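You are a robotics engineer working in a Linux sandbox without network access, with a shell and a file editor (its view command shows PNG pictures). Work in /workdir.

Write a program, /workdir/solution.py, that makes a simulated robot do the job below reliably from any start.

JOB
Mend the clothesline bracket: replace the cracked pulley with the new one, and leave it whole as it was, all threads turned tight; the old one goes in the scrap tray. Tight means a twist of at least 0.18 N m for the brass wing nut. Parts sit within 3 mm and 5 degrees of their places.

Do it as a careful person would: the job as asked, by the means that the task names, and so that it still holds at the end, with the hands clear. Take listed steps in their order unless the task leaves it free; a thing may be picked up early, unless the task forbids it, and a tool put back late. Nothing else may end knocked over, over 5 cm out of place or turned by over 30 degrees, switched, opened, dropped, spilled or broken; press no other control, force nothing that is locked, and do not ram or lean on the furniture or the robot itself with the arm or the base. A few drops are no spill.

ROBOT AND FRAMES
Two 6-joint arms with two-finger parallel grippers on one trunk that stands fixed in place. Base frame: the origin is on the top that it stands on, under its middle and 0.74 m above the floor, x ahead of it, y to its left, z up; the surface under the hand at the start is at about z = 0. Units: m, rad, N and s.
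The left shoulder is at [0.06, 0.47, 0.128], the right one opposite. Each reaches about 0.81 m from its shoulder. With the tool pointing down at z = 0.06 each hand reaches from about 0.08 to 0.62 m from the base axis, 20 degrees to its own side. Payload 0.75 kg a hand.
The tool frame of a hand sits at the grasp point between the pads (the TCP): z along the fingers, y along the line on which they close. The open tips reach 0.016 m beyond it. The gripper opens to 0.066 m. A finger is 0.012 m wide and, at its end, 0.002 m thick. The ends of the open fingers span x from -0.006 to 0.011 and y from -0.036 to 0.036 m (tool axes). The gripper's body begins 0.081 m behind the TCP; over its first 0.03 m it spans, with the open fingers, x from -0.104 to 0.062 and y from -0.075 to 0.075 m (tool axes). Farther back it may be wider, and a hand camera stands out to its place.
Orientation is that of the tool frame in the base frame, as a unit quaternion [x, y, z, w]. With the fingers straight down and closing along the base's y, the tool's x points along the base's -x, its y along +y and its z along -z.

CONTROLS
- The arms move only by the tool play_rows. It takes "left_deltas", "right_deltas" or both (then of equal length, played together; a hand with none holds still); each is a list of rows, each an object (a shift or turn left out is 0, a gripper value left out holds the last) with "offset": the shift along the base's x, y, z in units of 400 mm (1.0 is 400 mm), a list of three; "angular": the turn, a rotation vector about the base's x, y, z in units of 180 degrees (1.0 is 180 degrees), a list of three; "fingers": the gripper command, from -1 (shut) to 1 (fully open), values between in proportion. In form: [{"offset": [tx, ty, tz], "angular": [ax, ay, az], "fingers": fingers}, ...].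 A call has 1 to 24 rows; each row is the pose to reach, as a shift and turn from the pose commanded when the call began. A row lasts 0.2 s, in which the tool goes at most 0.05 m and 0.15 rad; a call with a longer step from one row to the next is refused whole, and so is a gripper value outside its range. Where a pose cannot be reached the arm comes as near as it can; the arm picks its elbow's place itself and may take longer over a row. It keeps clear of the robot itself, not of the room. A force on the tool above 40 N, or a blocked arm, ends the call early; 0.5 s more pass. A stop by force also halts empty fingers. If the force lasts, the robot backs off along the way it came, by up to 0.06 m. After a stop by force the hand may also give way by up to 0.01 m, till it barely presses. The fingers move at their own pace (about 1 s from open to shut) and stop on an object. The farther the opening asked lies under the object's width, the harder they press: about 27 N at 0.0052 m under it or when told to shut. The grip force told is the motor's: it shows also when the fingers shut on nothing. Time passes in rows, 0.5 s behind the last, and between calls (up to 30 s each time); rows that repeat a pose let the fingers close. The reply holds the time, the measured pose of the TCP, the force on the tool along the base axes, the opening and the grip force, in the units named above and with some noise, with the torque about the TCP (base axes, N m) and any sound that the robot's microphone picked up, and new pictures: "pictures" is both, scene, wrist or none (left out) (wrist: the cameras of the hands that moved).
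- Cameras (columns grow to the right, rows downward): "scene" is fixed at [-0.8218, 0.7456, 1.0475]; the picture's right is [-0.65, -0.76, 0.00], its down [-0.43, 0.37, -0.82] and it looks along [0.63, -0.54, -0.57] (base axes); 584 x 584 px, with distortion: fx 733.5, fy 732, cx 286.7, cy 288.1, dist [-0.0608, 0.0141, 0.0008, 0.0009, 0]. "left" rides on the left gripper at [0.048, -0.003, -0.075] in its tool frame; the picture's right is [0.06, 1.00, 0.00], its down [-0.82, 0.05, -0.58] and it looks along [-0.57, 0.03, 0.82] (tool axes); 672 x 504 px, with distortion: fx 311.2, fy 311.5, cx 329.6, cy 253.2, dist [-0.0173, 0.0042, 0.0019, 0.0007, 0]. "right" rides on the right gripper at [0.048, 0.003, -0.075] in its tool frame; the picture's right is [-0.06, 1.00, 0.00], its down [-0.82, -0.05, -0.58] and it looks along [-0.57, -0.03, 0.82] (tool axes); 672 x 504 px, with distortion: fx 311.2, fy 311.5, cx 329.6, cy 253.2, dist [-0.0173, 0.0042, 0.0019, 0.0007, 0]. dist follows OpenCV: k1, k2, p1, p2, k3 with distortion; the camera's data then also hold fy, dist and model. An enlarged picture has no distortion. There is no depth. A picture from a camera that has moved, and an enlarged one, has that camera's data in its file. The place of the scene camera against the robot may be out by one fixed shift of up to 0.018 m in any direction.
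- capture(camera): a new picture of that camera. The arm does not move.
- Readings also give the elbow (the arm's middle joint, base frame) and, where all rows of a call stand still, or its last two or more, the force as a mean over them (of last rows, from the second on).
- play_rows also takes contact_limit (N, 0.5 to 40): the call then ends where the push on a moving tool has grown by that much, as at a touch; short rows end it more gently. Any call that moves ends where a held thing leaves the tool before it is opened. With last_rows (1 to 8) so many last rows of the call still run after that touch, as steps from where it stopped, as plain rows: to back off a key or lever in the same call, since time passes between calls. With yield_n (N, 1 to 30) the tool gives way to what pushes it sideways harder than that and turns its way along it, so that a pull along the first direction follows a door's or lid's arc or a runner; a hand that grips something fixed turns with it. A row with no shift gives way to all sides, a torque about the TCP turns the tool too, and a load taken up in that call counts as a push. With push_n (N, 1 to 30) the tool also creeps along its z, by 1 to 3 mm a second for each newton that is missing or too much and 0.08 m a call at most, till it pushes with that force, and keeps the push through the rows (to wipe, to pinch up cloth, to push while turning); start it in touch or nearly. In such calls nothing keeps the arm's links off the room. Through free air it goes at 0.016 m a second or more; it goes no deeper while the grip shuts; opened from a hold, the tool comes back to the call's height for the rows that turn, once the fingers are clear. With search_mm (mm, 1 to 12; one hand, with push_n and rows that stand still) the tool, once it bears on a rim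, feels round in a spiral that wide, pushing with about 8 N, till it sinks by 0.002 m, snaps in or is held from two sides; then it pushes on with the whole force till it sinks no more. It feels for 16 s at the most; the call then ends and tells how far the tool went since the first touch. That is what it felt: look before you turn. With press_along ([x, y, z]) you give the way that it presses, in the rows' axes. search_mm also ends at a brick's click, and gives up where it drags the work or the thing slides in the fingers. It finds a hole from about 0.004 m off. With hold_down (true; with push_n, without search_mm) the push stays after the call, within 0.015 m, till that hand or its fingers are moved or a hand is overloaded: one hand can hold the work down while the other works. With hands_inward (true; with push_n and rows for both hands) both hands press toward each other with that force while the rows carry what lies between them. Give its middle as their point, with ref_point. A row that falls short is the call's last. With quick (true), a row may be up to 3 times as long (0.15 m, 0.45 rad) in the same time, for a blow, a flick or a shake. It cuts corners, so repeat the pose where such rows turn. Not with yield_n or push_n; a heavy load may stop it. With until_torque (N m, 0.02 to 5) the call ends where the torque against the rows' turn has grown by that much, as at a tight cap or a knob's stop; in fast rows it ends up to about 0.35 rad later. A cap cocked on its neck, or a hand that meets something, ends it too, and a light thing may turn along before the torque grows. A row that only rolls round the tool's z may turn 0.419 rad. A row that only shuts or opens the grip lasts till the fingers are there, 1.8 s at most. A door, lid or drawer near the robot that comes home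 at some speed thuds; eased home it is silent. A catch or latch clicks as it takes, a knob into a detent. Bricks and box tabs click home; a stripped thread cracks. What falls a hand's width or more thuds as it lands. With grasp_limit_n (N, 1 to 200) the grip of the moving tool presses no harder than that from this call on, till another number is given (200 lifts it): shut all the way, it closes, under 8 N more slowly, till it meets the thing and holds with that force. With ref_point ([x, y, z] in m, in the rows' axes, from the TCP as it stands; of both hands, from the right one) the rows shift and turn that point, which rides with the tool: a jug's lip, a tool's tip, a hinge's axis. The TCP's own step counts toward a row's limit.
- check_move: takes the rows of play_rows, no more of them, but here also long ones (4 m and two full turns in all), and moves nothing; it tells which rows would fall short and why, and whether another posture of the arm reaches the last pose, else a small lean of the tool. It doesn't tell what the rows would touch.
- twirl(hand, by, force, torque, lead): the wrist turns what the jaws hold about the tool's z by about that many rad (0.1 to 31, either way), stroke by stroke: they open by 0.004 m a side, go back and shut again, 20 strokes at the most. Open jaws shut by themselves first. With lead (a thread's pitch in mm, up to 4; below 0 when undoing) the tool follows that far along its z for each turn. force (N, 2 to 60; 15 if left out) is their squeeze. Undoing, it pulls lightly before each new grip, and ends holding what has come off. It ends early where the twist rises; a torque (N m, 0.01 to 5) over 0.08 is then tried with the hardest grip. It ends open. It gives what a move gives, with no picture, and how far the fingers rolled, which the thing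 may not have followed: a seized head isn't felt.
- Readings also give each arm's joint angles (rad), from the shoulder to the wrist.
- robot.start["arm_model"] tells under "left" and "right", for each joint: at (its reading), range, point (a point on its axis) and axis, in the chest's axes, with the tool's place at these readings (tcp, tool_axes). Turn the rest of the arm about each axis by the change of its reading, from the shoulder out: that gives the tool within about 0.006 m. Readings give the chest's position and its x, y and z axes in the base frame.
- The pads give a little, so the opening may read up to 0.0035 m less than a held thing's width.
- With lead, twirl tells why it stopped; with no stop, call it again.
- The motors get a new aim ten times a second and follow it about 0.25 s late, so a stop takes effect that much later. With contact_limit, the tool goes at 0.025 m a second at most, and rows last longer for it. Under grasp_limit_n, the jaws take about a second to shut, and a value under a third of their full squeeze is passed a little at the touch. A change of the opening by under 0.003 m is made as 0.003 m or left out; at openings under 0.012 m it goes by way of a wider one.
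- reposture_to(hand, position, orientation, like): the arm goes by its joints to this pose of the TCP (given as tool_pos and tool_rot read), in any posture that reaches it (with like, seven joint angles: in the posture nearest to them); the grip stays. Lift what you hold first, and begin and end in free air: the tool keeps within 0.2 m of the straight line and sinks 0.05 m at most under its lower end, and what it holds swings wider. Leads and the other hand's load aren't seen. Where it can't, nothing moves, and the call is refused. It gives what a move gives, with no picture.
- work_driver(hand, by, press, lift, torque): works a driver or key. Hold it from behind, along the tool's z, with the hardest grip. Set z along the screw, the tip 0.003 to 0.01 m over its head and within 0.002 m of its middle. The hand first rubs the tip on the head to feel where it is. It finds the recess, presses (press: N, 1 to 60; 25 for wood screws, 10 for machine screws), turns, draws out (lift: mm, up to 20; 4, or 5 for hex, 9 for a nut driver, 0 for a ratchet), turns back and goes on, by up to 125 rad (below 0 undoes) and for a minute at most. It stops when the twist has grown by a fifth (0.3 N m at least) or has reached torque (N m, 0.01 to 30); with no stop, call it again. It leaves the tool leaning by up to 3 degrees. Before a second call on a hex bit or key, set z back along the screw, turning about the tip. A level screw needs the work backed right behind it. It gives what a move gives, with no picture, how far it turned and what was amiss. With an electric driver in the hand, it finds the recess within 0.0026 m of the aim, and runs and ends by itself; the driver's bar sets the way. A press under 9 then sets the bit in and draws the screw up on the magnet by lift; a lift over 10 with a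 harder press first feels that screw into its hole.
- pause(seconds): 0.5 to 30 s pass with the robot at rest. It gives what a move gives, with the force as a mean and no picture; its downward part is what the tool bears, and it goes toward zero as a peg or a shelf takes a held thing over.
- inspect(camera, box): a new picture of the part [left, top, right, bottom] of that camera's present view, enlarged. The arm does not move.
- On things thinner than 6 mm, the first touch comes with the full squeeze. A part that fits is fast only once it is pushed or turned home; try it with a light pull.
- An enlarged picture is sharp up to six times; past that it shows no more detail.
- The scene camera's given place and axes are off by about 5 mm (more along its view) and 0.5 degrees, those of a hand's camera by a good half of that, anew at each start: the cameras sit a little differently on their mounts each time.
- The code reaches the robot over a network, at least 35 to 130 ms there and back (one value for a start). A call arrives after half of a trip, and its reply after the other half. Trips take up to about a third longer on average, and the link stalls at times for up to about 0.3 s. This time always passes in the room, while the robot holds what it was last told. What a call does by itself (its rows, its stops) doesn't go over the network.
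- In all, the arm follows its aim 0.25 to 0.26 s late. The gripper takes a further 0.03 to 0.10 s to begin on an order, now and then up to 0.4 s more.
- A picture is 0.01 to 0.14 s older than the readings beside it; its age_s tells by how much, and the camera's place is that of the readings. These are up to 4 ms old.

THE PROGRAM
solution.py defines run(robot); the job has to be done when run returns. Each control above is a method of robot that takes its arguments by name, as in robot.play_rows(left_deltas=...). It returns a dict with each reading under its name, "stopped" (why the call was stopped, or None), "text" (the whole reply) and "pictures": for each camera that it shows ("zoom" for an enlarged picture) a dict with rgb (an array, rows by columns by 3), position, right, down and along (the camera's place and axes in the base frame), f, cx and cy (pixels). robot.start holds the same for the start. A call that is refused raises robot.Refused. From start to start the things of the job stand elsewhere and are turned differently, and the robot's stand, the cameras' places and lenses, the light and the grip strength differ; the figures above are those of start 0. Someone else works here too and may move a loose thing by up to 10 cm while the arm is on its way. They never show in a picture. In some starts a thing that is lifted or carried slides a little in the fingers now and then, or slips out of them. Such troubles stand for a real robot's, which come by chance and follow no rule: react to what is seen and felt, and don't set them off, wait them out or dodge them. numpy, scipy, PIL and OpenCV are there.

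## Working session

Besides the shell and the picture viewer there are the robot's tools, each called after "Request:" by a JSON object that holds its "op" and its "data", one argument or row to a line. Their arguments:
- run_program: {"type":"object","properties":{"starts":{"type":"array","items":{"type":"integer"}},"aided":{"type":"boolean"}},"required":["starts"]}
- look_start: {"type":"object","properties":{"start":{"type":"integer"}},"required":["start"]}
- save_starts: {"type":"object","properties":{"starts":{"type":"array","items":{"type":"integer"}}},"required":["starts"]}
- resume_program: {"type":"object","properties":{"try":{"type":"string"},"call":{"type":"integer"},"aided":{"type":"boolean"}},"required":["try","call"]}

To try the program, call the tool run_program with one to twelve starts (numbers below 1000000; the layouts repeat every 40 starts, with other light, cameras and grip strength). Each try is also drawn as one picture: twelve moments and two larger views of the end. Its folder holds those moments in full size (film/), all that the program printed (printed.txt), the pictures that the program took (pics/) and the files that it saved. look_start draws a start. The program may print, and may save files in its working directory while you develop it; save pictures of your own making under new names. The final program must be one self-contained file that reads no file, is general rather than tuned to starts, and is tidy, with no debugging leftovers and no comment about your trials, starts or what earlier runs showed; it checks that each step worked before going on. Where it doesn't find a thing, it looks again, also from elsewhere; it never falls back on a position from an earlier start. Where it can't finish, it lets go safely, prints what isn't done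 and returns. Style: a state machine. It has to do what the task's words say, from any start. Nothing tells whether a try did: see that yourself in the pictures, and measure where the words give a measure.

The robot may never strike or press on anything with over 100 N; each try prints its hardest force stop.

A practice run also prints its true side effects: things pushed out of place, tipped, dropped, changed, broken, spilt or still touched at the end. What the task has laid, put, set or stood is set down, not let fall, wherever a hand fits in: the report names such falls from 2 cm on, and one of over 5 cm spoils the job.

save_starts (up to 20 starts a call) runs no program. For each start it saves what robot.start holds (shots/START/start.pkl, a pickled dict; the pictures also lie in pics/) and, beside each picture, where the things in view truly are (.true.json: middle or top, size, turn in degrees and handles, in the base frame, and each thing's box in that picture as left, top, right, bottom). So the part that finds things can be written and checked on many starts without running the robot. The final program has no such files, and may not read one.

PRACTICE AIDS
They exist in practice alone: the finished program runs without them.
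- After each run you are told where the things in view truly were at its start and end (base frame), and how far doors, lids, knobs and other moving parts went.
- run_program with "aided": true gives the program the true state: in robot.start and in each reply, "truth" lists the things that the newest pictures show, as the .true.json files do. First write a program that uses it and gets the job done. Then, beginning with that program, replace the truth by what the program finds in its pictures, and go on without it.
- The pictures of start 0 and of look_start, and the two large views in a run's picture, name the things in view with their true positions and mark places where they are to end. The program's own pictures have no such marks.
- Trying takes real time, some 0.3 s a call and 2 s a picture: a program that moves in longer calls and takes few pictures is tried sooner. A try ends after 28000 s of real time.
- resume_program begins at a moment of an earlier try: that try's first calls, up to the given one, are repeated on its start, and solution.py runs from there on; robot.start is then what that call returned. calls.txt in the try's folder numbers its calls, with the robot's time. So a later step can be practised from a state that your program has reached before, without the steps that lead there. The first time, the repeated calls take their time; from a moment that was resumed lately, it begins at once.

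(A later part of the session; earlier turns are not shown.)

```bash
cd /workdir/dev; cat src/50_plan.py
```

```text
# ---------------------------------------------------------------- planning

# A hand's pose at a thing, and the way (a unit vector) along which it comes and goes.
Move = namedtuple('Move', 'cost arm pose way')
NO_MOVE = Move(np.inf, None, None, None)
HOVER = 0.075
LEAN = 0.73         # the most that a hand may lean at the table
RAKE = 0.008        # the opening of the fingers when their tips rake a thing along
COLUMN = disc(28, range(0, 127, 14), corners=16)      # the space that a pulley sweeps on its way down


def crowding(distances):
    """What it costs to come that near to the obstacles (the last axis)."""
    cost = 3 * (np.clip(1 - distances / 0.025, 0, None) ** 2 + np.clip(1 - distances / 0.005, 0, None) ** 2).sum(axis=-1)
    return np.where(distances.min(axis=-1) < -0.003, np.inf, cost)


class Planner:
    """Chooses hands, grasps, free spots and routes."""

    def __init__(self, room):
        self.room = room

    def best(self, options, clouds, without):
        """The cheapest of the moves that the robot can make.  clouds(move) is the space that one sweeps."""
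        options = [move._replace(cost=move.cost + max(move.arm.strain(shifted(move.pose, move.way * step)) for step in (0, HOVER)))
                   for move in options]
        options = sorted((move for move in options if move.cost < np.inf), key=lambda move: move.cost)[:160]
        if not options:
            return NO_MOVE
        costs = crowding(self.room.distances(np.array([clouds(move) for move in options]), without))
        costs += [move.cost for move in options]
        refusals = 0
        for k in np.argsort(costs):
            _, arm, pose, way = options[k]
            if costs[k] == np.inf or refusals == 12:
                break
            low = arm.joints_for(pose, None, 0.1)
            high = None if low is None else arm.joints_for(shifted(pose, way * HOVER), low, 0.06)
            if high is not None:
                if arm.accepts(arm.overhead(high) + arm.line(high, low, 0.02), True):
                    return options[k]._replace(cost=costs[k])
                refusals += 1
        return NO_MOVE

    def pick(self, arm, thing, grasps):
        """The best of the grasps, coming from above or along the leaning fingers."""
        hand, loose = hand_points(thing.kind.opening), thing.place != 'seat'

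        def clouds(move):
            return np.vstack([apply(move.pose, hand) + move.way * step for step in (0, 0.02, 0.045, HOVER)]
                             + [apply(thing.pose, thing.kind.points) + move.way * step for step in (0.015, 0.03, 0.045, 0.06) if loose])
        options = []
        for grasp in grasps:
            pose = thing.pose @ grasp
            lean = np.pi - tilt_of(pose)
            cost = 2 * lean + 8 * max(np.pi - tilt_of(grasp) - LEAN, 0) + 0.05 * abs(yaw_from(arm.pose, pose))
            if lean < LEAN + 0.1:
                options += [Move(cost, arm, pose, way) for way in [UP] + [-pose[:3, 2]] * int(loose and lean > 0.1)]
        return self.best(options, clouds, [thing])

    def drag(self, arm, tray, shift):
        """The best pinch on the tray's wall for drawing it by shift."""
        hand = hand_points(TRAY.opening)
        options = [Move(0, arm, tray.pose @ grasp, UP) for grasp in TRAY.grasps[0]]
        return self.best(options, lambda move: np.vstack([apply(move.pose, hand) + UP * step + shift * share
                                                          for step in (0, 0.03, HOVER) for share in (0, 1)]), [tray])

    def rake(self, thing):
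        """The best stroke of the fingertips, from behind a thing, that draws it into the open: its start and its shift."""
        room, hand, points = self.room, hand_points(RAKE), apply(thing.pose, thing.kind.points)
        best, lengths = (NO_MOVE, None), np.linspace(0, 0.075, 6)
        for yaw in yaw_of(thing.pose) + angles(16):
            line = at(*points[:, :2].mean(axis=0), 0, yaw)
            along, across, high = apply(inverse(line), points).T
            space = room.distances(np.array([points + line[:3, 0] * length for length in lengths]), [thing]).min(axis=1)
            end = space.argmax()
            if high.min() > 0.01 or space[0] > min(0.07, space[end] - 0.012) or space[:end].min() < min(space[0], 0.004) - 0.002:
                continue
            behind, shift = along[abs(across) < 0.02].min() - 0.011, line[:3, 0] * (lengths[end] + 0.006)
            options = [Move(2 * lean + 100 * max(0.09 - space[end], 0), arm,
                            line @ at(behind - high.max() * np.tan(steep)) @ turned(y=lean) @ grasp_at(0.007, flip),
                            line[:3, :3] @ turn([0, steep, 0]) @ UP)
                       for arm in room.arms for lean in (0, 0.35, 0.7) for steep in {0, lean / 2} for flip in angles(2)]
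            move = self.best(options, lambda move: np.vstack([apply(move.pose, hand) + step for step in (
                move.way * HOVER, move.way * 0.04, move.way * 0.02, 0, shift / 2, shift, shift + UP * 0.05)]), [thing])
            if move.cost < best[0].cost:
                best = move, shift
        return best

    def put(self, arm, thing, in_hand, goals):
        """The best hand pose that brings the held thing to one of the goals, given as (cost, pose)."""
        hand, count = hand_points(thing.kind.opening), len(thing.kind.grasps[0])
        seated = any(goal[2, 3] > 0.05 for _, goal in goals)
        points = hand if seated else np.vstack([hand, apply(in_hand, thing.kind.points)])
        options = [Move(cost, arm, goal @ at(yaw=yaw) @ inverse(in_hand), UP) for cost, goal in goals for yaw in angles(count)]
        options = [move._replace(cost=move.cost + 0.1 * abs(yaw_from(arm.pose, move.pose))) for move in options]
        return self.best(options, lambda move: np.vstack([apply(move.pose, points) + UP * step
                                                          for step in (0, 0.02, 0.045, HOVER)]), [thing])

    @staticmethod
    def grasps(thing):
        """The thing's groups of grasps.  A tipped one is taken across its x axis, so that leaning stands it up."""
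        if tilt_of(thing.pose) < 0.6 or not thing.kind.tilts:
            return thing.kind.grasps
        x, y, z = apply(thing.pose, UP * thing.kind.girth[0])
        upright = inverse(thing.pose) @ at(x, y, max(z, apply(thing.pose, thing.kind.points)[:, 2].min() + 0.007) + 0.002, yaw_of(thing.pose))
        return [[upright @ turned(x=lean) @ grasp_at(0, yaw) for yaw in (-np.pi / 2, np.pi / 2)] for lean in np.linspace(-LEAN, LEAN, 7)]

    def transfer(self, thing, goals):
        """The best pick from which the same hand can go on to a goal, or else the best pick of all."""
        picks = sorted(((self.pick(arm, thing, grasps), grasps[0]) for arm in self.room.arms for grasps in self.grasps(thing)),
                       key=lambda entry: entry[0].cost)
        best, least = picks[0][0], picks[0][0].cost + 12
        for move, grasp in picks:
            if goals and move.cost < least:
                total = move.cost + self.put(move.arm, thing, inverse(grasp), goals).cost
                if total < least:
                    best, least = move, total
        return best

    def spots(self, thing, near, arms):
        """Free places on the table for the thing, as (cost, pose): near a pose, and within the arms' reach."""
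        room, steps = self.room, np.arange(-0.3, 0.31, 0.02)
        yaws = yaw_of(room.bracket) + angles(4)[:max(4 // len(thing.kind.grasps[0]), 1)]
        poses = [at(near[0, 3] + x, near[1, 3] + y, 0, yaw) for x in steps for y in steps for yaw in yaws]
        points = np.array([apply(pose, thing.kind.points) for pose in poses])
        space = np.minimum(room.distances(points, [thing], unknown=False).min(axis=1), room.lookup(room.margin, points).min(axis=1) - 0.02)
        costs = [3 * apart(pose, near) + 100 * max(0.05 - clear, 0) + 30 * max(0.12 - room.lookup(room.margin, pose[:3, 3]), 0)
                 + sum(arm.strain(pose @ grasp_at(0, 0)) for arm in arms)
                 if clear > 0.02 and pose[0, 3] > 0.06 and room.lookup(room.free, pose[:3, 3]) else np.inf
                 for pose, clear in zip(poses, space)]
        return [(costs[k], poses[k]) for k in np.argsort(costs)[:6 * len(yaws) + 4] if costs[k] < np.inf]

    def seats(self, thing):
        """The ways in which a thing fits its seat, as (cost, pose).  The bar should go back as it was."""
        yaws = angles(6, np.pi) if thing.kind is NUT else angles(2) if thing.kind is BAR else [0]
        return [(yaw * (thing.kind is BAR), self.room.seat_of(thing) @ at(yaw=yaw)) for yaw in yaws]

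    def tray_spots(self):
        """The places in the tray that are most open from above, as (cost, pose)."""
        room = self.room
        poses = [level(room.tray.pose) @ at(x, y, 0.004) for x in np.linspace(-0.021, 0.021, 7) for y in np.linspace(-0.016, 0.016, 5)]
        costs = crowding(room.distances(np.array([apply(pose, COLUMN) for pose in poses]), [room.old])) / 2
        return [(costs[k], poses[k]) for k in np.argsort(costs)[:6] if costs[k] < np.inf]

    def headroom(self, tray):
        """The space beside a pulley that comes down near the middle of a tray with that pose."""
        poses = [level(tray) @ at(x, y) for x in (-0.01, 0, 0.01) for y in (-0.006, 0, 0.006)]
        return self.room.distances(np.array([apply(pose, COLUMN) for pose in poses]), self.room.things, False).min(axis=1).max()

    def strokes(self, nut, last):
        """The hand's pose in the middle of the half turn in which it works the nut on its stud.

        The last stroke of tightening is shorter, and begins along the nut's wings.
        """
        seat, hand = self.room.seat_of(nut), hand_points(NUT.opening)
        yaws = yaw_from(seat, nut.pose) + 0.2 + angles(2) if last else angles(48)
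        phases = [0, -0.8, -1.65] if last else [0, 0.8, 1.65, 0.8, 0, -0.8, -1.65]
        options = [(arm, seat @ grasp_at(HUB, yaw)) for arm in self.room.arms for yaw in yaws]
        sweep = np.vstack([apply(turned(z=-phase), hand) for phase in np.linspace(-1.7, max(phases) + 0.05, 9)])
        costs = crowding(self.room.distances(np.array([apply(pose, sweep) for _, pose in options]), [nut]))
        costs += [arm.strain(pose) + 0.05 * abs(wrap(2 * yaw_of(inverse(seat) @ pose) + np.pi)) for arm, pose in options]
        for k in np.argsort(costs):
            arm, pose = options[k]
            joints = arm.joints_for(pose, None, 0.1) if costs[k] < np.inf else None
            high = None if joints is None else arm.joints_for(shifted(pose, UP * HOVER), joints, 0.06)
            if high is not None:
                rolls = [arm.rolled(joints, phase) for phase in phases]
                if abs(np.array(rolls)[:, 5]).max() < arm.limits[5, 1] - 0.08 and arm.accepts(arm.overhead(high) + rolls, True):
                    return Move(costs[k], arm, pose, UP)
        return NO_MOVE

    def route(self, arm, pose):
        """The joint angles at the corners of a clear way to the pose: up, across and down."""
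        end, start = arm.joints_for(pose), arm.where(arm.aim)
        if end is None:
            raise Trouble(f'the {arm.side} hand cannot reach {pose[:3, 3].round(3)}')
        points = hand_points(max(arm.width, 0.05))
        if arm.load:
            points = np.vstack([points, apply(arm.load.in_hand, arm.load.kind.points)])
        routes, least = [], np.inf
        heights = np.unique(np.maximum(np.arange(0.06, 0.34, 0.03), min(start[2, 3], pose[2, 3])))
        for cost, height, bow in sorted((3 * height + 4 * bow, height, bow) for height in heights for bow in (0, 0.07, 0.14)):
            if cost > least + 0.5:
                break
            a, b = (shifted(p, UP * max(height - p[2, 3], 0)) for p in (start, pose))
            stops = [arm.joints_for(a, arm.aim), arm.joints_for(b, end)]
            if bow and not any(stop is None for stop in stops):
                middle, joints = (a[:3, 3] + b[:3, 3]) / 2, (stops[0] + stops[1]) / 2
                away = middle * [1, 1, 0] + [0.02, 0, 0]
                stops.insert(1, arm.joints_for(frame(arm.where(joints)[:3, :3], middle + bow * away / np.linalg.norm(away)), joints))
            if any(stop is None for stop in stops):
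                continue
            swept = np.vstack([apply(p, points) for leg in zip(stops, stops[1:]) for p, _ in arm.between(*leg, 0.025)])
            distances = np.r_[self.room.distances(swept[None])[0], swept[:, 2].min()]
            routes.append((cost + crowding(distances - 0.008), stops + [end]))
            least = min(least, routes[-1][0])
        for cost, stops in sorted(routes, key=lambda route: route[0])[:6]:
            if cost < np.inf and arm.accepts([q for leg in zip([arm.aim] + stops, stops) for q in arm.line(*leg, 0.04)]):
                return stops
        raise Trouble(f'the {arm.side} hand has no clear way to {pose[:3, 3].round(3)}')
```

```bash
cd /workdir/dev; sed -n 1,260p src/60_job.py
```

```text
# ---------------------------------------------------------------- the job

class Job:
    """The state machine.  Each state is a method that returns the next state."""

    # Where a hand looks from, at a height that clears everything: x, distance to its own side, yaw, lean.
    LOOKOUTS = [(0.34, 0.2, 0, 0), (0.27, 0.17, 0, 0), (0.19, 0.17, 0, 0), (0.11, 0.17, 0, 0),
                (0.06, 0.2, 1.57, 0), (0.06, 0.2, 3.07, 0), (0.03, 0.2, 3.07, -0.3)]
    HIGH = 0.3
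    FIRM, TIGHT = 0.25, 0.36        # twists above the free-running reading: the least and the aim (0.18 N m is asked for)

    def __init__(self, robot):
        self.robot = robot
        self.arms = [Arm(robot, 'left'), Arm(robot, 'right')]
        self.room = Room(self.arms)
        self.plan = Planner(self.room)
        self.thing = None           # what the present state works on
        self.troubles = Counter()
        self.idle_twist = {arm: [] for arm in self.arms}
        self.tray_drawn = self.checked = False

    def run(self):
        state = self.survey
        for _ in range(150):
            try:
                state = state()
            except (Trouble, self.robot.Refused) as trouble:
                print(f'{state.__name__}: {trouble}')
                self.troubles[state.__name__, self.thing] += 1
                state = self.recover if max(self.troubles.values()) <= 8 else None
            if state is None:
                break
        self.finish()

    # ---- states

    def survey(self):
        """Align the cameras, then find the bracket, the tray, the new pulley and the free table."""
        room, views = self.room, []
        for arm in self.arms:
            arm.play(arm.line(arm.aim, arm.must_reach(self.home(arm), None), 0.04), 0.066)
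        for arm in self.arms:
            shots = [arm.capture()]
            shift = -0.03 * self.troubles['survey', None]
            for x, y, yaw, lean in self.LOOKOUTS + [(0.15, 0.25, 1.57, 0), (0.25, 0.4, 0, 0)]:
                pose = hand_down(x + shift * (x > 0.1), y * arm.outward, self.HIGH, -yaw * arm.outward, lean)
                arm.play(arm.line(arm.aim, arm.must_reach(pose, None), 0.04))
                if len(shots) <= len(self.LOOKOUTS):
                    shots.append(arm.capture())
            arm.gains = white_balance(shots[:5])
            if not any(arm.align_camera(shot) for shot in shots):
                raise Trouble(f'the {arm.side} camera does not show its fingers')
            views += [arm.view(shot) for shot in shots]
        if room.bracket is None and not room.find_bracket(views):
            raise Trouble('the bracket is not in sight')
        for thing in (room.tray, room.new):
            room.search(views, thing)
        room.map_table(views)
        return self.decide

    def decide(self):
        """Choose the next step from where the things are."""
        room = self.room
        to_swap = room.old.place == 'seat' or room.new.place != 'seat'
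        lost = room.old if self.troubles['find', room.old] >= 2 else None       # the bracket can be mended without it
        steps = [(self.find, thing, thing.place is None and thing is not lost) for thing in reversed(room.things)]
        steps += [(self.lay_aside, thing, thing.place == 'astray') for thing in room.nuts]
        steps += [(self.unscrew, nut, nut.place == 'seat' and (to_swap or room.bar.place != 'seat')) for nut in room.nuts]
        steps += [(self.lay_aside, thing, thing.place == 'astray') for thing in (room.new, room.old, room.bar)]
        steps += [(self.lay_aside, room.bar, to_swap and room.bar.place == 'seat'),
                  (self.scrap, room.old, room.old.place not in ('tray', None)),
                  (self.mount, room.new, room.new.place != 'seat'),
                  (self.mount, room.bar, room.bar.place != 'seat')]
        steps += [(self.mount, nut, nut.place != 'seat') for nut in room.nuts]
        steps += [(self.tighten, nut, not nut.tight) for nut in room.nuts]
        for state, self.thing, due in steps + [(self.inspect, None, not self.checked)]:
            if due:
                print(state.__name__, self.thing.name if self.thing else '')
                return state
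        return None

    def find(self):
        """Look round for a thing that is not where it was, nearest places first, and then at it from close by."""
        room, thing = self.room, self.thing
        fallen = thing.pose is not None and thing is not room.tray
        last = room.bracket if thing.pose is None else thing.pose
        points = [(x, y) for x in (-0.04, 0.07, 0.18, 0.29, 0.37) for y in np.arange(-0.36, 0.37, 0.18)]
        for point in [last[:2, 3]] + sorted(points, key=lambda point: apart(at(*point), last)):
            view = self.look_at(at(*point), 0.2 + 0.02 * (self.troubles['find', thing] % 3))
            if view and (room.search([view], thing, fallen) or thing.pose is not None and room.follow(view, thing)):
                room.classify(thing)
                view = self.look_at(thing.pose, thing.pose[2, 3] + 0.1)
                if not view or room.search([view], thing, fallen) or room.follow(view, thing):
                    room.classify(thing)
                    return self.decide
                thing.pose, thing.place = last, None
        raise Trouble(f'the {thing.name} is not in sight')

    def unscrew(self):
        nut = self.thing
        work = self.begin_strokes(nut)
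        arm = work.arm
        for stroke in range(40):
            self.grip_nut(work, nut, 1)
            nut.tight, before = False, arm.pose
            arm.twist(nut.pose[:3, 3], np.pi / 2 - self.phase(work), 0.0005)
            nut.pose = nut.pose @ at(yaw=yaw_from(before, arm.pose))
            if (stroke >= 12 or self.room.offset(nut)[2] > 0.004) and self.comes_off(arm):
                self.lift(arm, nut, UP, 0.03)
                self.set_aside(arm, nut)
                return self.decide
            arm.fingers(NUT.opening)
        raise Trouble('the wing nut does not come off')

    def lay_aside(self):
        arm = self.pick(self.thing, [])
        if arm:
            self.set_aside(arm, self.thing)
        return self.decide

    def scrap(self):
        """Put the cracked pulley in the tray."""
        room, old = self.room, self.thing
        if self.plan.headroom(room.tray.pose) < 0.008 and not self.tray_drawn and self.troubles['free_tray', room.tray] < 2:
            self.thing = room.tray
            return self.free_tray
        arm = self.pick(old, self.plan.tray_spots())
        for _ in range(4 if arm else 0):
            move = self.plan.put(arm, old, old.in_hand, self.plan.tray_spots())
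            if move is NO_MOVE or move.cost > 40:
                self.set_aside(arm, old, self.arms)
                break
            before = room.tray.pose
            self.travel(arm, shifted(move.pose, UP * (HOVER + 0.02)))
            view = self.look(arm)
            if not room.follow(view, room.tray) and not room.search([view], room.tray):
                self.set_aside(arm, old)
                room.tray.place = None
                break
            if apart(before, room.tray.pose) < 0.004 and abs(yaw_from(before, room.tray.pose)) < 0.1:
                self.set_down(arm, old, move.pose @ old.in_hand)
                break
        else:
            if arm:
                raise Trouble('the scrap tray does not stay in its place')
        return self.decide

    def free_tray(self):
        """Draw the tray a little way out from under the bracket."""
        room, tray = self.room, self.thing
        options = []
        for way, length in itertools.product(angles(16), (0.012, 0.02, 0.028, 0.036)):
            shift = length * at(yaw=way)[:3, 0]
            pose = shifted(tray.pose, shift)
            if room.distances(apply(pose, TRAY.points)[None], [tray]).min() > 0.006:
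                options.append((length - 3 * min(self.plan.headroom(pose), 0.016), shift))
        for _, shift in sorted(options, key=lambda option: option[0])[:6]:
            move = min((self.plan.drag(arm, tray, shift) for arm in self.arms), key=lambda move: move.cost)
            if move is not NO_MOVE:
                if self.close_on(move, tray):
                    self.tray_drawn = True
                    move.arm.settle(shifted(move.arm.pose, shift), 0.003)
                    self.release(move.arm, tray, 'table')
                return self.decide
        raise Trouble('the scrap tray cannot be drawn into the open')

    def mount(self):
        """Put the new pulley on its axle, the bar on its studs or a wing nut on its stud."""
        room, thing = self.room, self.thing
        arm = self.pick(thing, self.plan.seats(thing))
        if arm:
            move = self.plan.put(arm, thing, thing.in_hand, self.plan.seats(thing))
            if move is NO_MOVE:
                self.set_aside(arm, thing, self.arms)
            else:
                self.thread(arm, thing, move.pose, *{room.new: (0.027, 0), room.bar: (0.0245, 0)}.get(thing, (0.0145, 0.0065)))
                self.release(arm, thing, 'seat')
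        return self.decide

    def tighten(self):
        nut, bears = self.thing, False
        work = self.begin_strokes(nut)
        for _ in range(24):
            arm = work.arm
            self.grip_nut(work, nut, -1)
            height, before = self.room.offset(nut)[2], arm.pose
            twist = self.drive(work, nut, 0.004 * (height > 0.0045))
            nut.pose = nut.pose @ at(yaw=yaw_from(before, arm.pose))
            arm.fingers(NUT.opening)
            if twist > (self.FIRM if bears else self.TIGHT):
                arm.rise(0.055)
                nut.tight = True
                return self.decide if height < 0.003 else self.unscrew
            if twist > 0.1 and not bears:
                arm.rise(0.055)
                self.refind(arm, nut)
                work, bears = self.begin_strokes(nut, True) or self.begin_strokes(nut), True
        raise Trouble('the wing nut does not come tight')

    def inspect(self):
        """See once more that everything is where it belongs."""
        room = self.room
        for thing in reversed(room.lying([room.new])):
            view = self.look_at(thing.pose, thing.pose[2, 3] + 0.13)
            if view and not room.follow(view, thing):
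                thing.place = None
            elif view:
                room.classify(thing)
        self.checked = all(thing.place == 'seat' for thing in room.nuts + [room.bar])
        return self.decide

    def recover(self):
        """Get both hands free and clear, and forget the place of the loose thing that gave trouble."""
        for arm in self.arms:
            thing = arm.load
            if thing and arm.width > 0.001:
                self.thing = thing
                if arm.rise(0.03, contact_limit=22):
                    self.set_aside(arm, thing)
                    continue
            if thing:
                thing.pose, thing.place = arm.pose @ thing.in_hand, None
            if arm.pose[2, 3] < 0.15:
                arm.let_go(self.thing.kind.opening if self.thing else 0.066)
                arm.rise(0.05)
            arm.load = None
        if self.thing and self.thing.place in ('table', 'astray'):
            self.thing.place = None
        return self.survey if not self.room.free.any() else self.decide

    def finish(self):
        room = self.room
        for arm in self.arms:
            try:
                if arm.load:
                    self.set_aside(arm, arm.load)
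                if room.free.any():
                    self.travel(arm, self.home(arm))
            except (Trouble, self.robot.Refused) as trouble:
                print(f'finish: {trouble}')
        undone = [f'the {thing.name} is not in its place' for thing in room.nuts + [room.bar, room.new] if thing.place != 'seat']
        undone += ['a wing nut is not tight' for nut in room.nuts if not nut.tight]
        undone += ['the cracked pulley is not in the scrap tray'] * (room.old.place != 'tray')
        print('Not done: ' + '; '.join(undone) if undone else 'Done: the bracket is mended.')

    # ---- steps that the states share

    def home(self, arm):
        return hand_down(0.25, 0.4 * arm.outward, self.HIGH)

    def travel(self, arm, pose, opening=None):
        """Take the hand to the pose, with the other one out of the way."""
        for other in self.arms:
            if other is not arm and apart(other.pose, self.home(other)) > 0.05:
                self.fly(other, self.home(other), None)
        self.fly(arm, pose, opening)

    def fly(self, arm, pose, opening):
        for stop in self.plan.route(arm, pose):
            if abs(stop - arm.aim).max() > 0.003:
```

```bash
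cd /workdir/dev; sed -n 261,504p src/60_job.py
```

```text
                arm.play(arm.line(arm.aim, stop, 0.03), opening)
        if opening and abs(arm.width - opening) > 0.002:
            arm.fingers(opening)

    def look(self, arm):
        view = arm.view()
        self.room.align(view)
        self.room.furnish(view)
        return view

    def look_at(self, pose, height):
        """A view from above the pose, or None if no hand gets there."""
        hand = hand_points(0.066)
        options = [Move(0.1 * abs(wrap(yaw)) + 2 * abs(lean) + 0.5 * apart(arm.pose, pose), arm,
                        hand_down(*pose[:2, 3], 0, yaw, lean) @ at(z=-height), UP * 0.1)
                   for arm in self.arms for yaw in angles(8) for lean in (0, -0.4, 0.4)]
        move = self.plan.best(options, lambda move: apply(move.pose, hand), [])
        if move is NO_MOVE:
            return None
        self.travel(move.arm, move.pose, 0.066)
        return self.look(move.arm)

    def refind(self, arm, thing):
        """Look for the thing under the hand.  Gives how far it is from where it was thought to be."""
        room, view = self.room, self.look(arm)
        before = thing.pose
        if thing.kind is NUT and not view.inside(view.pixels(apply(inverse(view.pose), before[:3, 3])), 50):
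            return 0.0
        if not room.follow(view, thing) and (thing.place == 'seat' or not room.search([view], thing, thing is not room.tray)):
            thing.place = None
            raise Trouble(f'the {thing.name} is not where it was')
        return apart(before, thing.pose) + 0.02 * np.linalg.norm(gap(before, thing.pose)[3:])

    def close_on(self, move, thing):
        """Bring the fingers round the thing by sight and shut them.  Gives False if it has moved."""
        arm = move.arm
        grasp = inverse(thing.pose) @ move.pose
        self.travel(arm, shifted(move.pose, move.way * HOVER), thing.kind.opening)
        if self.refind(arm, thing) > 0.008:
            return False
        for height in (thing.kind.height + 0.008, 0, 0, 0):
            arm.settle(shifted(thing.pose @ grasp, move.way * height), 0.002 if height else 0.0012)
            if self.refind(arm, thing) > 0.008:
                arm.shift(move.way * 0.05)
                return False
            if np.linalg.norm(gap(thing.pose @ grasp, arm.pose)[:3]) < 0.002 or arm.force[2] > 8 and not height:
                break
        self.shut(arm, thing)
        return True

    @staticmethod
    def shut(arm, thing):
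        thing.in_hand = inverse(arm.pose) @ thing.pose
        arm.fingers(0.0)
        across = thing.kind.girth and abs(thing.in_hand[1, 0]) > 0.7
        if not -0.0045 < arm.width - (thing.kind.girth[1] if across else thing.kind.width) < 0.003:
            raise Trouble(f'the fingers missed the {thing.name} (opening {arm.width:.4f})')

    def lift(self, arm, thing, way, length):
        arm.load, thing.place = thing, 'hand'
        if not arm.shift(way * length, 0.006, contact_limit=22):
            arm.load = thing.place = None
            raise Trouble(f'the {thing.name} does not come free')
        thing.tight = False
        self.room.measure_hold(arm.view(), thing)

    def watch_load(self, arm):
        """Look at the held thing and at the bracket.  Gives the thing's offset from its seat."""
        view, thing = self.look(arm), arm.load
        if not self.room.measure_hold(view, thing):
            raise Trouble(f'the {thing.name} does not show in the fingers')
        thing.pose = view.tool @ thing.in_hand
        return self.room.offset(thing)

    def pick(self, thing, goals):
        """Pick the thing up, if possible with a hand that can go on to a goal.  Gives that arm or None."""
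        move = self.plan.transfer(thing, goals)
        if move.cost > 5 and self.rake(thing, move.cost + 2):
            return None
        if move is NO_MOVE:
            raise Trouble(f'no hand can get at the {thing.name}')
        if not self.close_on(move, thing):
            return None
        self.lift(move.arm, thing, move.way, 0.05)
        return move.arm

    def rake(self, thing, worth):
        """Draw a thing that lies hard by others into the open.  Gives False if that costs more than it is worth."""
        move, shift = self.plan.rake(thing)
        if move.cost >= worth:
            return False
        arm, before, start = move.arm, thing.pose, shifted(move.pose, move.way * 0.03)
        self.travel(arm, shifted(move.pose, move.way * HOVER), 0.05)
        arm.settle(start, 0.003)
        if self.refind(arm, thing) < 0.015:
            arm.fingers(RAKE)
            arm.settle(shifted(start, gap(thing.pose, before)[:3]), 0.002)
            arm.shift(-move.way * 0.03, 0.005, contact_limit=10)
            arm.shift(shift, 0.01, contact_limit=15)
            thing.pose, thing.place = shifted(thing.pose, shift), None
        arm.shift(move.way * 0.05)
        return True

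    def set_aside(self, arm, thing, arms=None):
        """Lay the held thing on a free part of the table that the given arms reach, as upright as it will go."""
        lean = np.arctan2(thing.in_hand[2, 1], -thing.in_hand[2, 2])
        stance = resting(thing.kind, at(), np.clip(lean, -LEAN, LEAN) - lean)
        move = self.plan.put(arm, thing, thing.in_hand @ inverse(stance), self.plan.spots(thing, arm.pose, arms or [arm]))
        if move is NO_MOVE:
            raise Trouble(f'there is no room for the {thing.name}')
        goal = move.pose @ thing.in_hand
        self.travel(arm, shifted(move.pose, UP * 0.05))
        self.set_down(arm, thing, goal)

    def set_down(self, arm, thing, goal):
        """Lower the held thing till it, or the fingertips if they stand out below it, meets the table."""
        self.room.measure_hold(self.look(arm), thing)
        pose = goal @ inverse(thing.in_hand)
        standing_out = max(0.002 - apply(pose, hand_points(arm.width))[:, 2].min(), 0)
        arm.settle(shifted(pose, UP * 0.034), 0.002)
        with contextlib.suppress(Trouble):      # it may land early
            arm.settle(shifted(pose, UP * (0.004 + 1.5 * standing_out)), 0.002)
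            arm.shift(-0.008 * UP, 0.003)
        self.release(arm, thing, 'table')

    def thread(self, arm, thing, pose, length, rest):
        """Lower the held thing over a pin of that length, till it is rest above its seat."""
        room, sunk = self.room, min(rest + 0.007, length - 0.004)
        hover = thing.seat @ at(z=length + 0.006, yaw=yaw_from(room.seat_of(thing), pose @ thing.in_hand))
        self.travel(arm, shifted(pose, UP * (length + 0.03)))
        self.watch_load(arm)
        for attempt in range(5):
            for _ in range(4):
                arm.settle(room.bracket @ hover @ inverse(thing.in_hand), 0.0008)
                offset = self.watch_load(arm)
                skew = 0.09 * abs(yaw_from(room.bracket @ hover, thing.pose)) * (thing is room.bar)
                if np.hypot(*offset[:2]) + skew < 0.001:
                    break
            # Seeking by feel would turn a wing nut in the fingers, so that is steered in by sight first.
            if thing.kind is NUT and attempt < 3:
                offset = self.steer_in(arm, offset, length, rest)
            else:
                for _ in range(2):
                    arm.seek()
                    offset = self.watch_load(arm)
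                    if offset[2] < sunk or np.hypot(*offset[:2]) > 0.004:
                        break
            if np.hypot(*offset[:2]) < 0.006 and offset[2] < sunk and tilt_of(thing.pose) < 0.2:
                return
            arm.shift(UP * (length + 0.015 - offset[2]), 0.006)
            if np.pi - tilt_of(thing.in_hand) > 0.25 and thing is not room.new:
                break
        raise Trouble(f'the {thing.name} does not go on')

    def steer_in(self, arm, offset, length, rest):
        """Rest the held thing lightly on the pin's tip, nudge it to the middle till it sinks, and follow it down."""
        arm.shift(UP * (length - 0.006 - offset[2]), 0.002)
        for _ in range(10):
            offset = self.watch_load(arm)
            aside = np.hypot(*offset[:2])
            if offset[2] < rest + 0.002 or aside > 0.005:
                break
            if offset[2] < length - 0.002 and aside < 0.0015:
                arm.shift(UP * (rest - offset[2]) / 1.5, 0.002)
            else:
                arm.shift(-offset * [1, 1, 0] * max(1, 0.001 / aside) - 0.0004 * UP)
        return offset

    def release(self, arm, thing, place):
        """Open the fingers, rise, and see where the thing has stayed."""
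        arm.relax()
        thing.pose, thing.place = arm.pose @ thing.in_hand, place
        arm.let_go(thing.kind.opening)
        arm.rise(0.055)
        self.refind(arm, thing)
        self.room.classify(thing)

    def begin_strokes(self, nut, last=False):
        """Take a hand over the nut.  Gives the plan of its strokes, or None if there is none for the last one."""
        work = self.plan.strokes(nut, last)
        if work is NO_MOVE:
            if last:
                return None
            raise Trouble('no hand can work the wing nut')
        self.travel(work.arm, shifted(work.pose, UP * HOVER), NUT.opening)
        self.refind(work.arm, nut)
        return work

    @staticmethod
    def phase(work):
        """How far the hand is turned from the middle of its stroke."""
        return yaw_from(work.pose, work.arm.where(work.arm.aim))

    def grip_nut(self, work, nut, sense):
        """Take the nut by its hub, along its wings, early in a stroke of that sense."""
        arm = work.arm
        for attempt in range(5):
            start = sense * max(wrap(sense * yaw_from(work.pose, nut.pose) + 0.45, np.pi) - 0.45, -np.pi / 2 - 0.08)
            pose = at(*nut.pose[:3, 3]) @ grasp_at(HUB + max(-self.room.offset(nut)[2], 0), yaw_of(work.pose) + np.pi + start)
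            error, roll = apply(inverse(arm.pose), pose[:3, 3]), start - self.phase(work)
            if attempt and (abs(error) < [0.0015, 0.002, 0.0015]).all() and abs(roll) < 0.2:
                break
            if abs(roll) > 0.3:
                if error[2] < 0.02:
                    arm.shift(0.028 * UP, 0.03)
                arm.roll(roll)
            arm.settle(shifted(pose, UP * 0.026 * (error[2] > 0.04)))
            self.refind(arm, nut)
        self.shut(arm, nut)

    @staticmethod
    def comes_off(arm):
        """Pull lightly on the held nut.  If its thread still holds it, the hand goes back."""
        start, height = arm.where(arm.aim), arm.pose[2, 3]
        for step in (0.007, 0.004, 0.004, 0.004, 0.004):
            arm.shift(step * UP)
            if arm.force[2] < -8:
                break
            if arm.pose[2, 3] - height > 0.007:
                return True
        arm.glide(start)
        return False

    def drive(self, work, nut, push):
        """Screw the nut down to the end of the stroke, or till it is tight.  Gives the twist that it bears.

        The hand aims deeper by push while it turns, to start the thread.
        """
        arm, pivot, idle, twists = work.arm, nut.pose[:3, 3], self.idle_twist[work.arm], [0.0, 0.0]
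        if push:
            arm.shift(-push * UP)
        while (left := np.pi / 2 + self.phase(work)) > 0.06 and np.mean(twists[-2:]) < self.TIGHT and len(twists) < 50:
            if len(twists) % 16 != 2:
                arm.twist(pivot, -0.06)
            elif arm.twist(pivot, -left, -0.0005 * left / np.pi, until_torque=0.1):
                idle.append(arm.torque[2])
            twists.append(arm.torque[2] - (np.median(idle[-5:]) if idle else 0.15))
        if push:
            arm.shift(push * UP)
        return np.mean(twists[-2:])


def run(robot):
    Job(robot).run()
```

```bash
cd /workdir/runs/042_start296; ls | head -50; cat printed.txt; grep '##' dbg.txt | head -60
```

```text
calls.txt
dbg.txt
film
film.png
pics
printed.txt
solution.py
v0040_follow.jpg
v0040_follow.pkl
v0044_follow.jpg
v0044_follow.pkl
v0046_follow.jpg
v0046_follow.pkl
v0053_follow.jpg
v0053_follow.pkl
v0061_follow.jpg
v0061_follow.pkl
v0068_follow.jpg
v0068_follow.pkl
v0075_follow.jpg
v0075_follow.pkl
v0082_follow.jpg
v0082_follow.pkl
v0090_follow.jpg
v0090_follow.pkl
v0099_follow.jpg
v0099_follow.pkl
v0108_follow.jpg
v0108_follow.pkl
v0117_follow.jpg
v0117_follow.pkl
v0126_follow.jpg
v0126_follow.pkl
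v0137_follow.jpg
v0137_follow.pkl
v0148_follow.jpg
v0148_follow.pkl
v0155_hold.jpg
v0155_hold.pkl
v0160_hold.jpg
v0160_hold.pkl
v0168_follow.jpg
v0168_follow.pkl
v0174_follow.jpg
v0174_follow.pkl
v0179_follow.jpg
v0179_follow.pkl
v0181_follow.jpg
v0181_follow.pkl
v0188_follow.jpg
922 Done: the bracket is mended.
calls 922 time 1871.7
  36   51.0 ## unscrew wing nut
 168  350.4 ## unscrew wing nut
 319  694.4 ## lay_aside keeper bar
 351  759.1 ## scrap cracked pulley
 398  838.8 ## mount new pulley
 436  910.9 ## mount keeper bar
 449  933.4 ## mount keeper bar
 461  951.3 ## mount keeper bar
 478  981.4 ## find keeper bar
 488  998.5 ## mount keeper bar
 496 1009.9 ## mount keeper bar
 505 1017.5 ## mount keeper bar
 515 1025.4 ## mount keeper bar
 554 1113.7 ## mount wing nut
 594 1173.6 ## mount wing nut
 634 1239.4 ## tighten wing nut
 757 1527.8 ## tighten wing nut
 892 1845.9 ## inspect 
 922 1871.7 ## Done: the bracket is mended.
```

```bash
cd /workdir/runs/042_start268; cat printed.txt; grep '##' dbg.txt | head -60; cat /workdir/dev/dev_tail.py
```

```text
531 mount: the right hand cannot reach [ 0.197 -0.021  0.128]
870 Done: the bracket is mended.
calls 870 time 1727.7
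  36   47.1 ## unscrew wing nut
 163  317.4 ## unscrew wing nut
 312  648.3 ## lay_aside keeper bar
 341  705.0 ## scrap cracked pulley
 388  767.8 ## mount new pulley
 428  847.3 ## mount keeper bar
 461  907.8 ## mount wing nut
 508  977.3 ## mount wing nut
 531 1023.2 ## mount: the right hand cannot reach [ 0.197 -0.021  0.128]
 545 1048.9 ## find wing nut
 553 1067.9 ## mount wing nut
 590 1128.5 ## tighten wing nut
 709 1397.6 ## tighten wing nut
 842 1705.5 ## inspect 
 870 1727.7 ## Done: the bracket is mended.


# ---- development instrumentation (not part of the final program) ----
import pickle as _pk, time as _time, builtins as _bi, os as _os
np.set_printoptions(precision=4, suppress=True, linewidth=250)
_LOG = open('dbg.txt', 'w'); _S = {'n': 0, 't': 0, 'truth': None, 'shot': 0, 'last': None, 'pic': None}
def dbg(*a): _bi.print('%4d %6.1f' % (_S['n'], _S['t']), *a, file=_LOG, flush=True)
class _Stop(Exception): pass
def print(*a):
    dbg('##', *a); t = ' '.join(str(x) for x in a)
    if ':' in t:
        _bi.print(_S['n'], t); _S['tr'] = _S.get('tr', 0) + 1
        if _S['tr'] == MAX_TROUBLES: raise _Stop()
MAX_TROUBLES = 5
def _mm(v): return (np.asarray(v) * 1e3).round(1).tolist()
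class _Rec:
    def __init__(s, robot): s._r = robot; s.start = robot.start; s.Refused = robot.Refused
    def __getattr__(s, name):
        f = getattr(s._r, name)
        def call(**k):
            _S['n'] += 1
            try: r = f(**k)
            except s.Refused as e: dbg('   REFUSED', name, str(e)[:200]); raise
            _S['t'] = r.get('time', _S['t'])
            if _S['t'] > 2700: dbg('## TIME'); raise _Stop()
            if name == 'capture': _S['truth'] = r.get('truth'); _S['pic'] = list(r['pictures'].values())[0]
            if name == 'check_move' and 'fall short' in r['text']: dbg('   check:', r['text'][:400])
            if name == 'play_rows':
                h = 'left' if 'left_deltas' in k else 'right'
                x = [l for l in r['text'].split('\n') if not l.startswith(('left_', 'right_', 'chest', 'time', 'truth', 'stops so')) and 'joints allow' not in l]
                o = {a: b for a, b in k.items() if 'deltas' not in a and a != 'press_along'}
                if x or o or np.linalg.norm(r[h + '_force']) > 22: dbg('   play', h, len(k[h + '_deltas']), o, _mm(r[h + '_tool_pos']), 'F', r[h + '_force'], 'Tz', r[h + '_torque'][2], 'w', r[h + '_width'], [l[:110] for l in x] or '')
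            return r
        return call
def _true(th, pose):
    key = {'wing nut': 'brass wing nut', 'new pulley': 'pulley'}.get(th.name, th.name)
    T = [t for t in _S['truth'] or [] if t['name'] == key and 'centre' in t]
    if not T or pose is None: return ''
    t = min(T, key=lambda t: np.linalg.norm(t['centre'] - pose[:3, 3])); c = apply(pose, UP * th.kind.height / 2)
    return 'TRUE %s y%d t%d err %s' % (_mm(t['centre']), t['yaw'], t['tilt'], _mm(c - t['centre']))
def _p(pose): return 'None' if pose is None else '%s y%.0f t%.1f' % (_mm(pose[:3, 3]), np.degrees(yaw_of(pose)), np.degrees(tilt_of(pose) if tilt_of(pose) < 2.2 else tilt_of(pose) - np.pi))
def _save(view, body, pose, held, tag, ok):
    if not hasattr(view, 'pic') or (ok and not _os.environ.get('ALL') and not SAVE_ALL): return
    pic = view.pic; K = np.eye(3); K[:2, :2] = np.diag(view.focus); K[:2, 2] = view.centre
    name = 'v%04d_%s%s' % (view.n, tag, '' if ok else '_FAIL')
    im = cv2.undistort(np.ascontiguousarray(pic['rgb']), K, np.array(pic['dist'], float))[..., ::-1].copy()
    for c, P, p, n in view.outline(body, pose, held):
        for a, b in zip(p, view.edges(c.colour, p, n, 2)): cv2.circle(im, (int(round(a[0])), int(round(a[1]))), 0, (255, 255, 0) if abs(b) < 1.2 else (255, 0, 255), -1)
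    cv2.imwrite(name + '.jpg', im, [1, 92])
    _pk.dump(dict(pic=pic if not ok else None, gains=view.arm.gains, pose=view.pose, tool=view.tool, below=[([tuple(p) for p in b], w) for b, w in view.below], above=[([tuple(p) for p in b], w) for b, w in view.above], body=[tuple(p) for p in body], where=pose, held=held), open(name + '.pkl', 'wb'))
def _wrap(cls, name):
    def deco(g):
        f = getattr(cls, name); raw = cls.__dict__[name]
        h = lambda *a, **k: g(f, *a, **k)
        h.__name__ = name
        setattr(cls, name, staticmethod(h) if isinstance(raw, staticmethod) else h)
    return deco
@_wrap(Arm, 'view')
def _(f, s, picture=None):
    v = f(s, picture); v.pic = picture or _S['pic']; v.n = _S['n']; return v
@_wrap(View, 'fit')
def _(f, s, *a, **k):
    r = f(s, *a, **k); _S['fit'] = '%.2f/%d' % (r.support, r.edges); _S['fits'] = _S.get('fits', []) + [_S['fit']]; return r
@_wrap(Room, 'align')
def _(f, s, view):
    a = view.arm; b = inverse(s.bracket) @ a.where(view.joints); _S['fits'] = []; ok = f(s, view)
    e = gap(inverse(s.bracket) @ a.where(view.joints), b)
    dbg('   align', a.side, ok, _S['fits'], _mm(e[:3]), np.degrees(e[3:]).round(1).tolist())
    if SAVE_ALL > 1: s.furnish(view, s.assembly()[1], bracket=False); _save(view, s.assembly()[0], s.bracket, False, 'align', True)
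    return ok
@_wrap(Room, 'follow')
def _(f, s, view, th):
    b = th.pose; _S['fits'] = []; ok = f(s, view, th)
    dbg('  follow', th.name, ok, _S['fits'], _p(th.pose), 'd', _mm(th.pose[:3, 3] - b[:3, 3]), 'tool', _mm(apply(inverse(view.tool), th.pose[:3, 3])), _true(th, th.pose)); _save(view, th.kind.body, th.pose, False, 'follow', ok); return ok
@_wrap(Room, 'search')
def _(f, s, views, th, *a):
    _S['fits'] = []; ok = f(s, views, th, *a); dbg('  search', th.name, ok, th.place, _S['fit'], _p(th.pose), _true(th, th.pose))
    if len(views) == 1 and th.pose is not None: _save(views[0], th.kind.body, th.pose, False, 'search', ok)
    return ok
@_wrap(Room, 'measure_hold')
def _(f, s, view, th):
    _S['fits'] = []; ok = f(s, view, th); w = view.tool @ th.in_hand
    dbg('  hold', th.name, ok, _S['fits'], _p(th.in_hand), 'w', view.width, 'at', _p(w), _true(th, w)); _save(view, th.kind.body, w, True, 'hold', ok); return ok
@_wrap(Job, 'watch_load')
def _(f, s, arm):
    o = f(s, arm); dbg('   offset', _mm(o)); return o
@_wrap(Arm, 'settle')
def _(f, s, pose, *a):
    n = _S['n']; f(s, pose, *a); dbg('   settle', _S['n'] - n, _p(pose), _mm(s.pose[:3, 3] - pose[:3, 3]), 'F', s.force.tolist())
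@_wrap(Arm, 'twist')
def _(f, s, pivot, angle, *a, **k):
    r = f(s, pivot, angle, *a, **k); dbg('   twist %.2f' % angle, 'Tz', s.torque[2], 'F', s.force.tolist(), 'w', s.width, 'j7 %.2f' % s.joints[5]); return r
@_wrap(Arm, 'shift')
def _(f, s, d, *a, **k):
    p = s.pose[:3, 3]; r = f(s, d, *a, **k); dbg('   shift', _mm(d), '->', _mm(s.pose[:3, 3] - p), 'F', s.force.tolist(), 'w', s.width, r); return r
@_wrap(Arm, 'rise')
def _(f, s, h, **k):
    p = s.pose; r = f(s, h, **k); dbg('   rise', 'in tool axes', _mm(apply(inverse(p), s.pose[:3, 3])), 'F', s.force.tolist()); return r
for _n in ('transfer', 'put', 'strokes', 'drag'):
    @_wrap(Planner, _n)
    def _(f, s, *a, _n=_n):
        t = _time.process_time(); m = f(s, *a); dbg(' plan', _n, 'none' if m.arm is None else '%s %.2f %s %s' % (m.arm.side, m.cost, _p(m.pose), m.way.round(2)), '%.1fs' % (_time.process_time() - t)); return m
@_wrap(Planner, 'rake')
def _(f, s, th):
    t = _time.process_time(); m, d = f(s, th); dbg(' plan rake', 'none' if m.arm is None else '%s %.2f %s %s %s' % (m.arm.side, m.cost, _p(m.pose), m.way.round(2), _mm(d)), '%.1fs' % (_time.process_time() - t)); return m, d
@_wrap(Planner, 'route')
def _(f, s, arm, pose):
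    t = _time.process_time(); r = f(s, arm, pose); dbg('  route', arm.side, [(arm.where(q)[:3, 3] * 1e3).round().astype(int).tolist() for q in r], '%.1fs' % (_time.process_time() - t)); return r
SAVE_ALL = 0
def run(robot):
    job = Job(_Rec(robot))
    try: job.run()
    except _Stop: pass
    except Exception:
        import traceback; dbg(traceback.format_exc()); _bi.print(traceback.format_exc()[-600:])
    dbg('bracket', _p(job.room.bracket), [a.slack for a in job.arms])
    _bi.print('calls', _S['n'], 'time', _S['t'])
```

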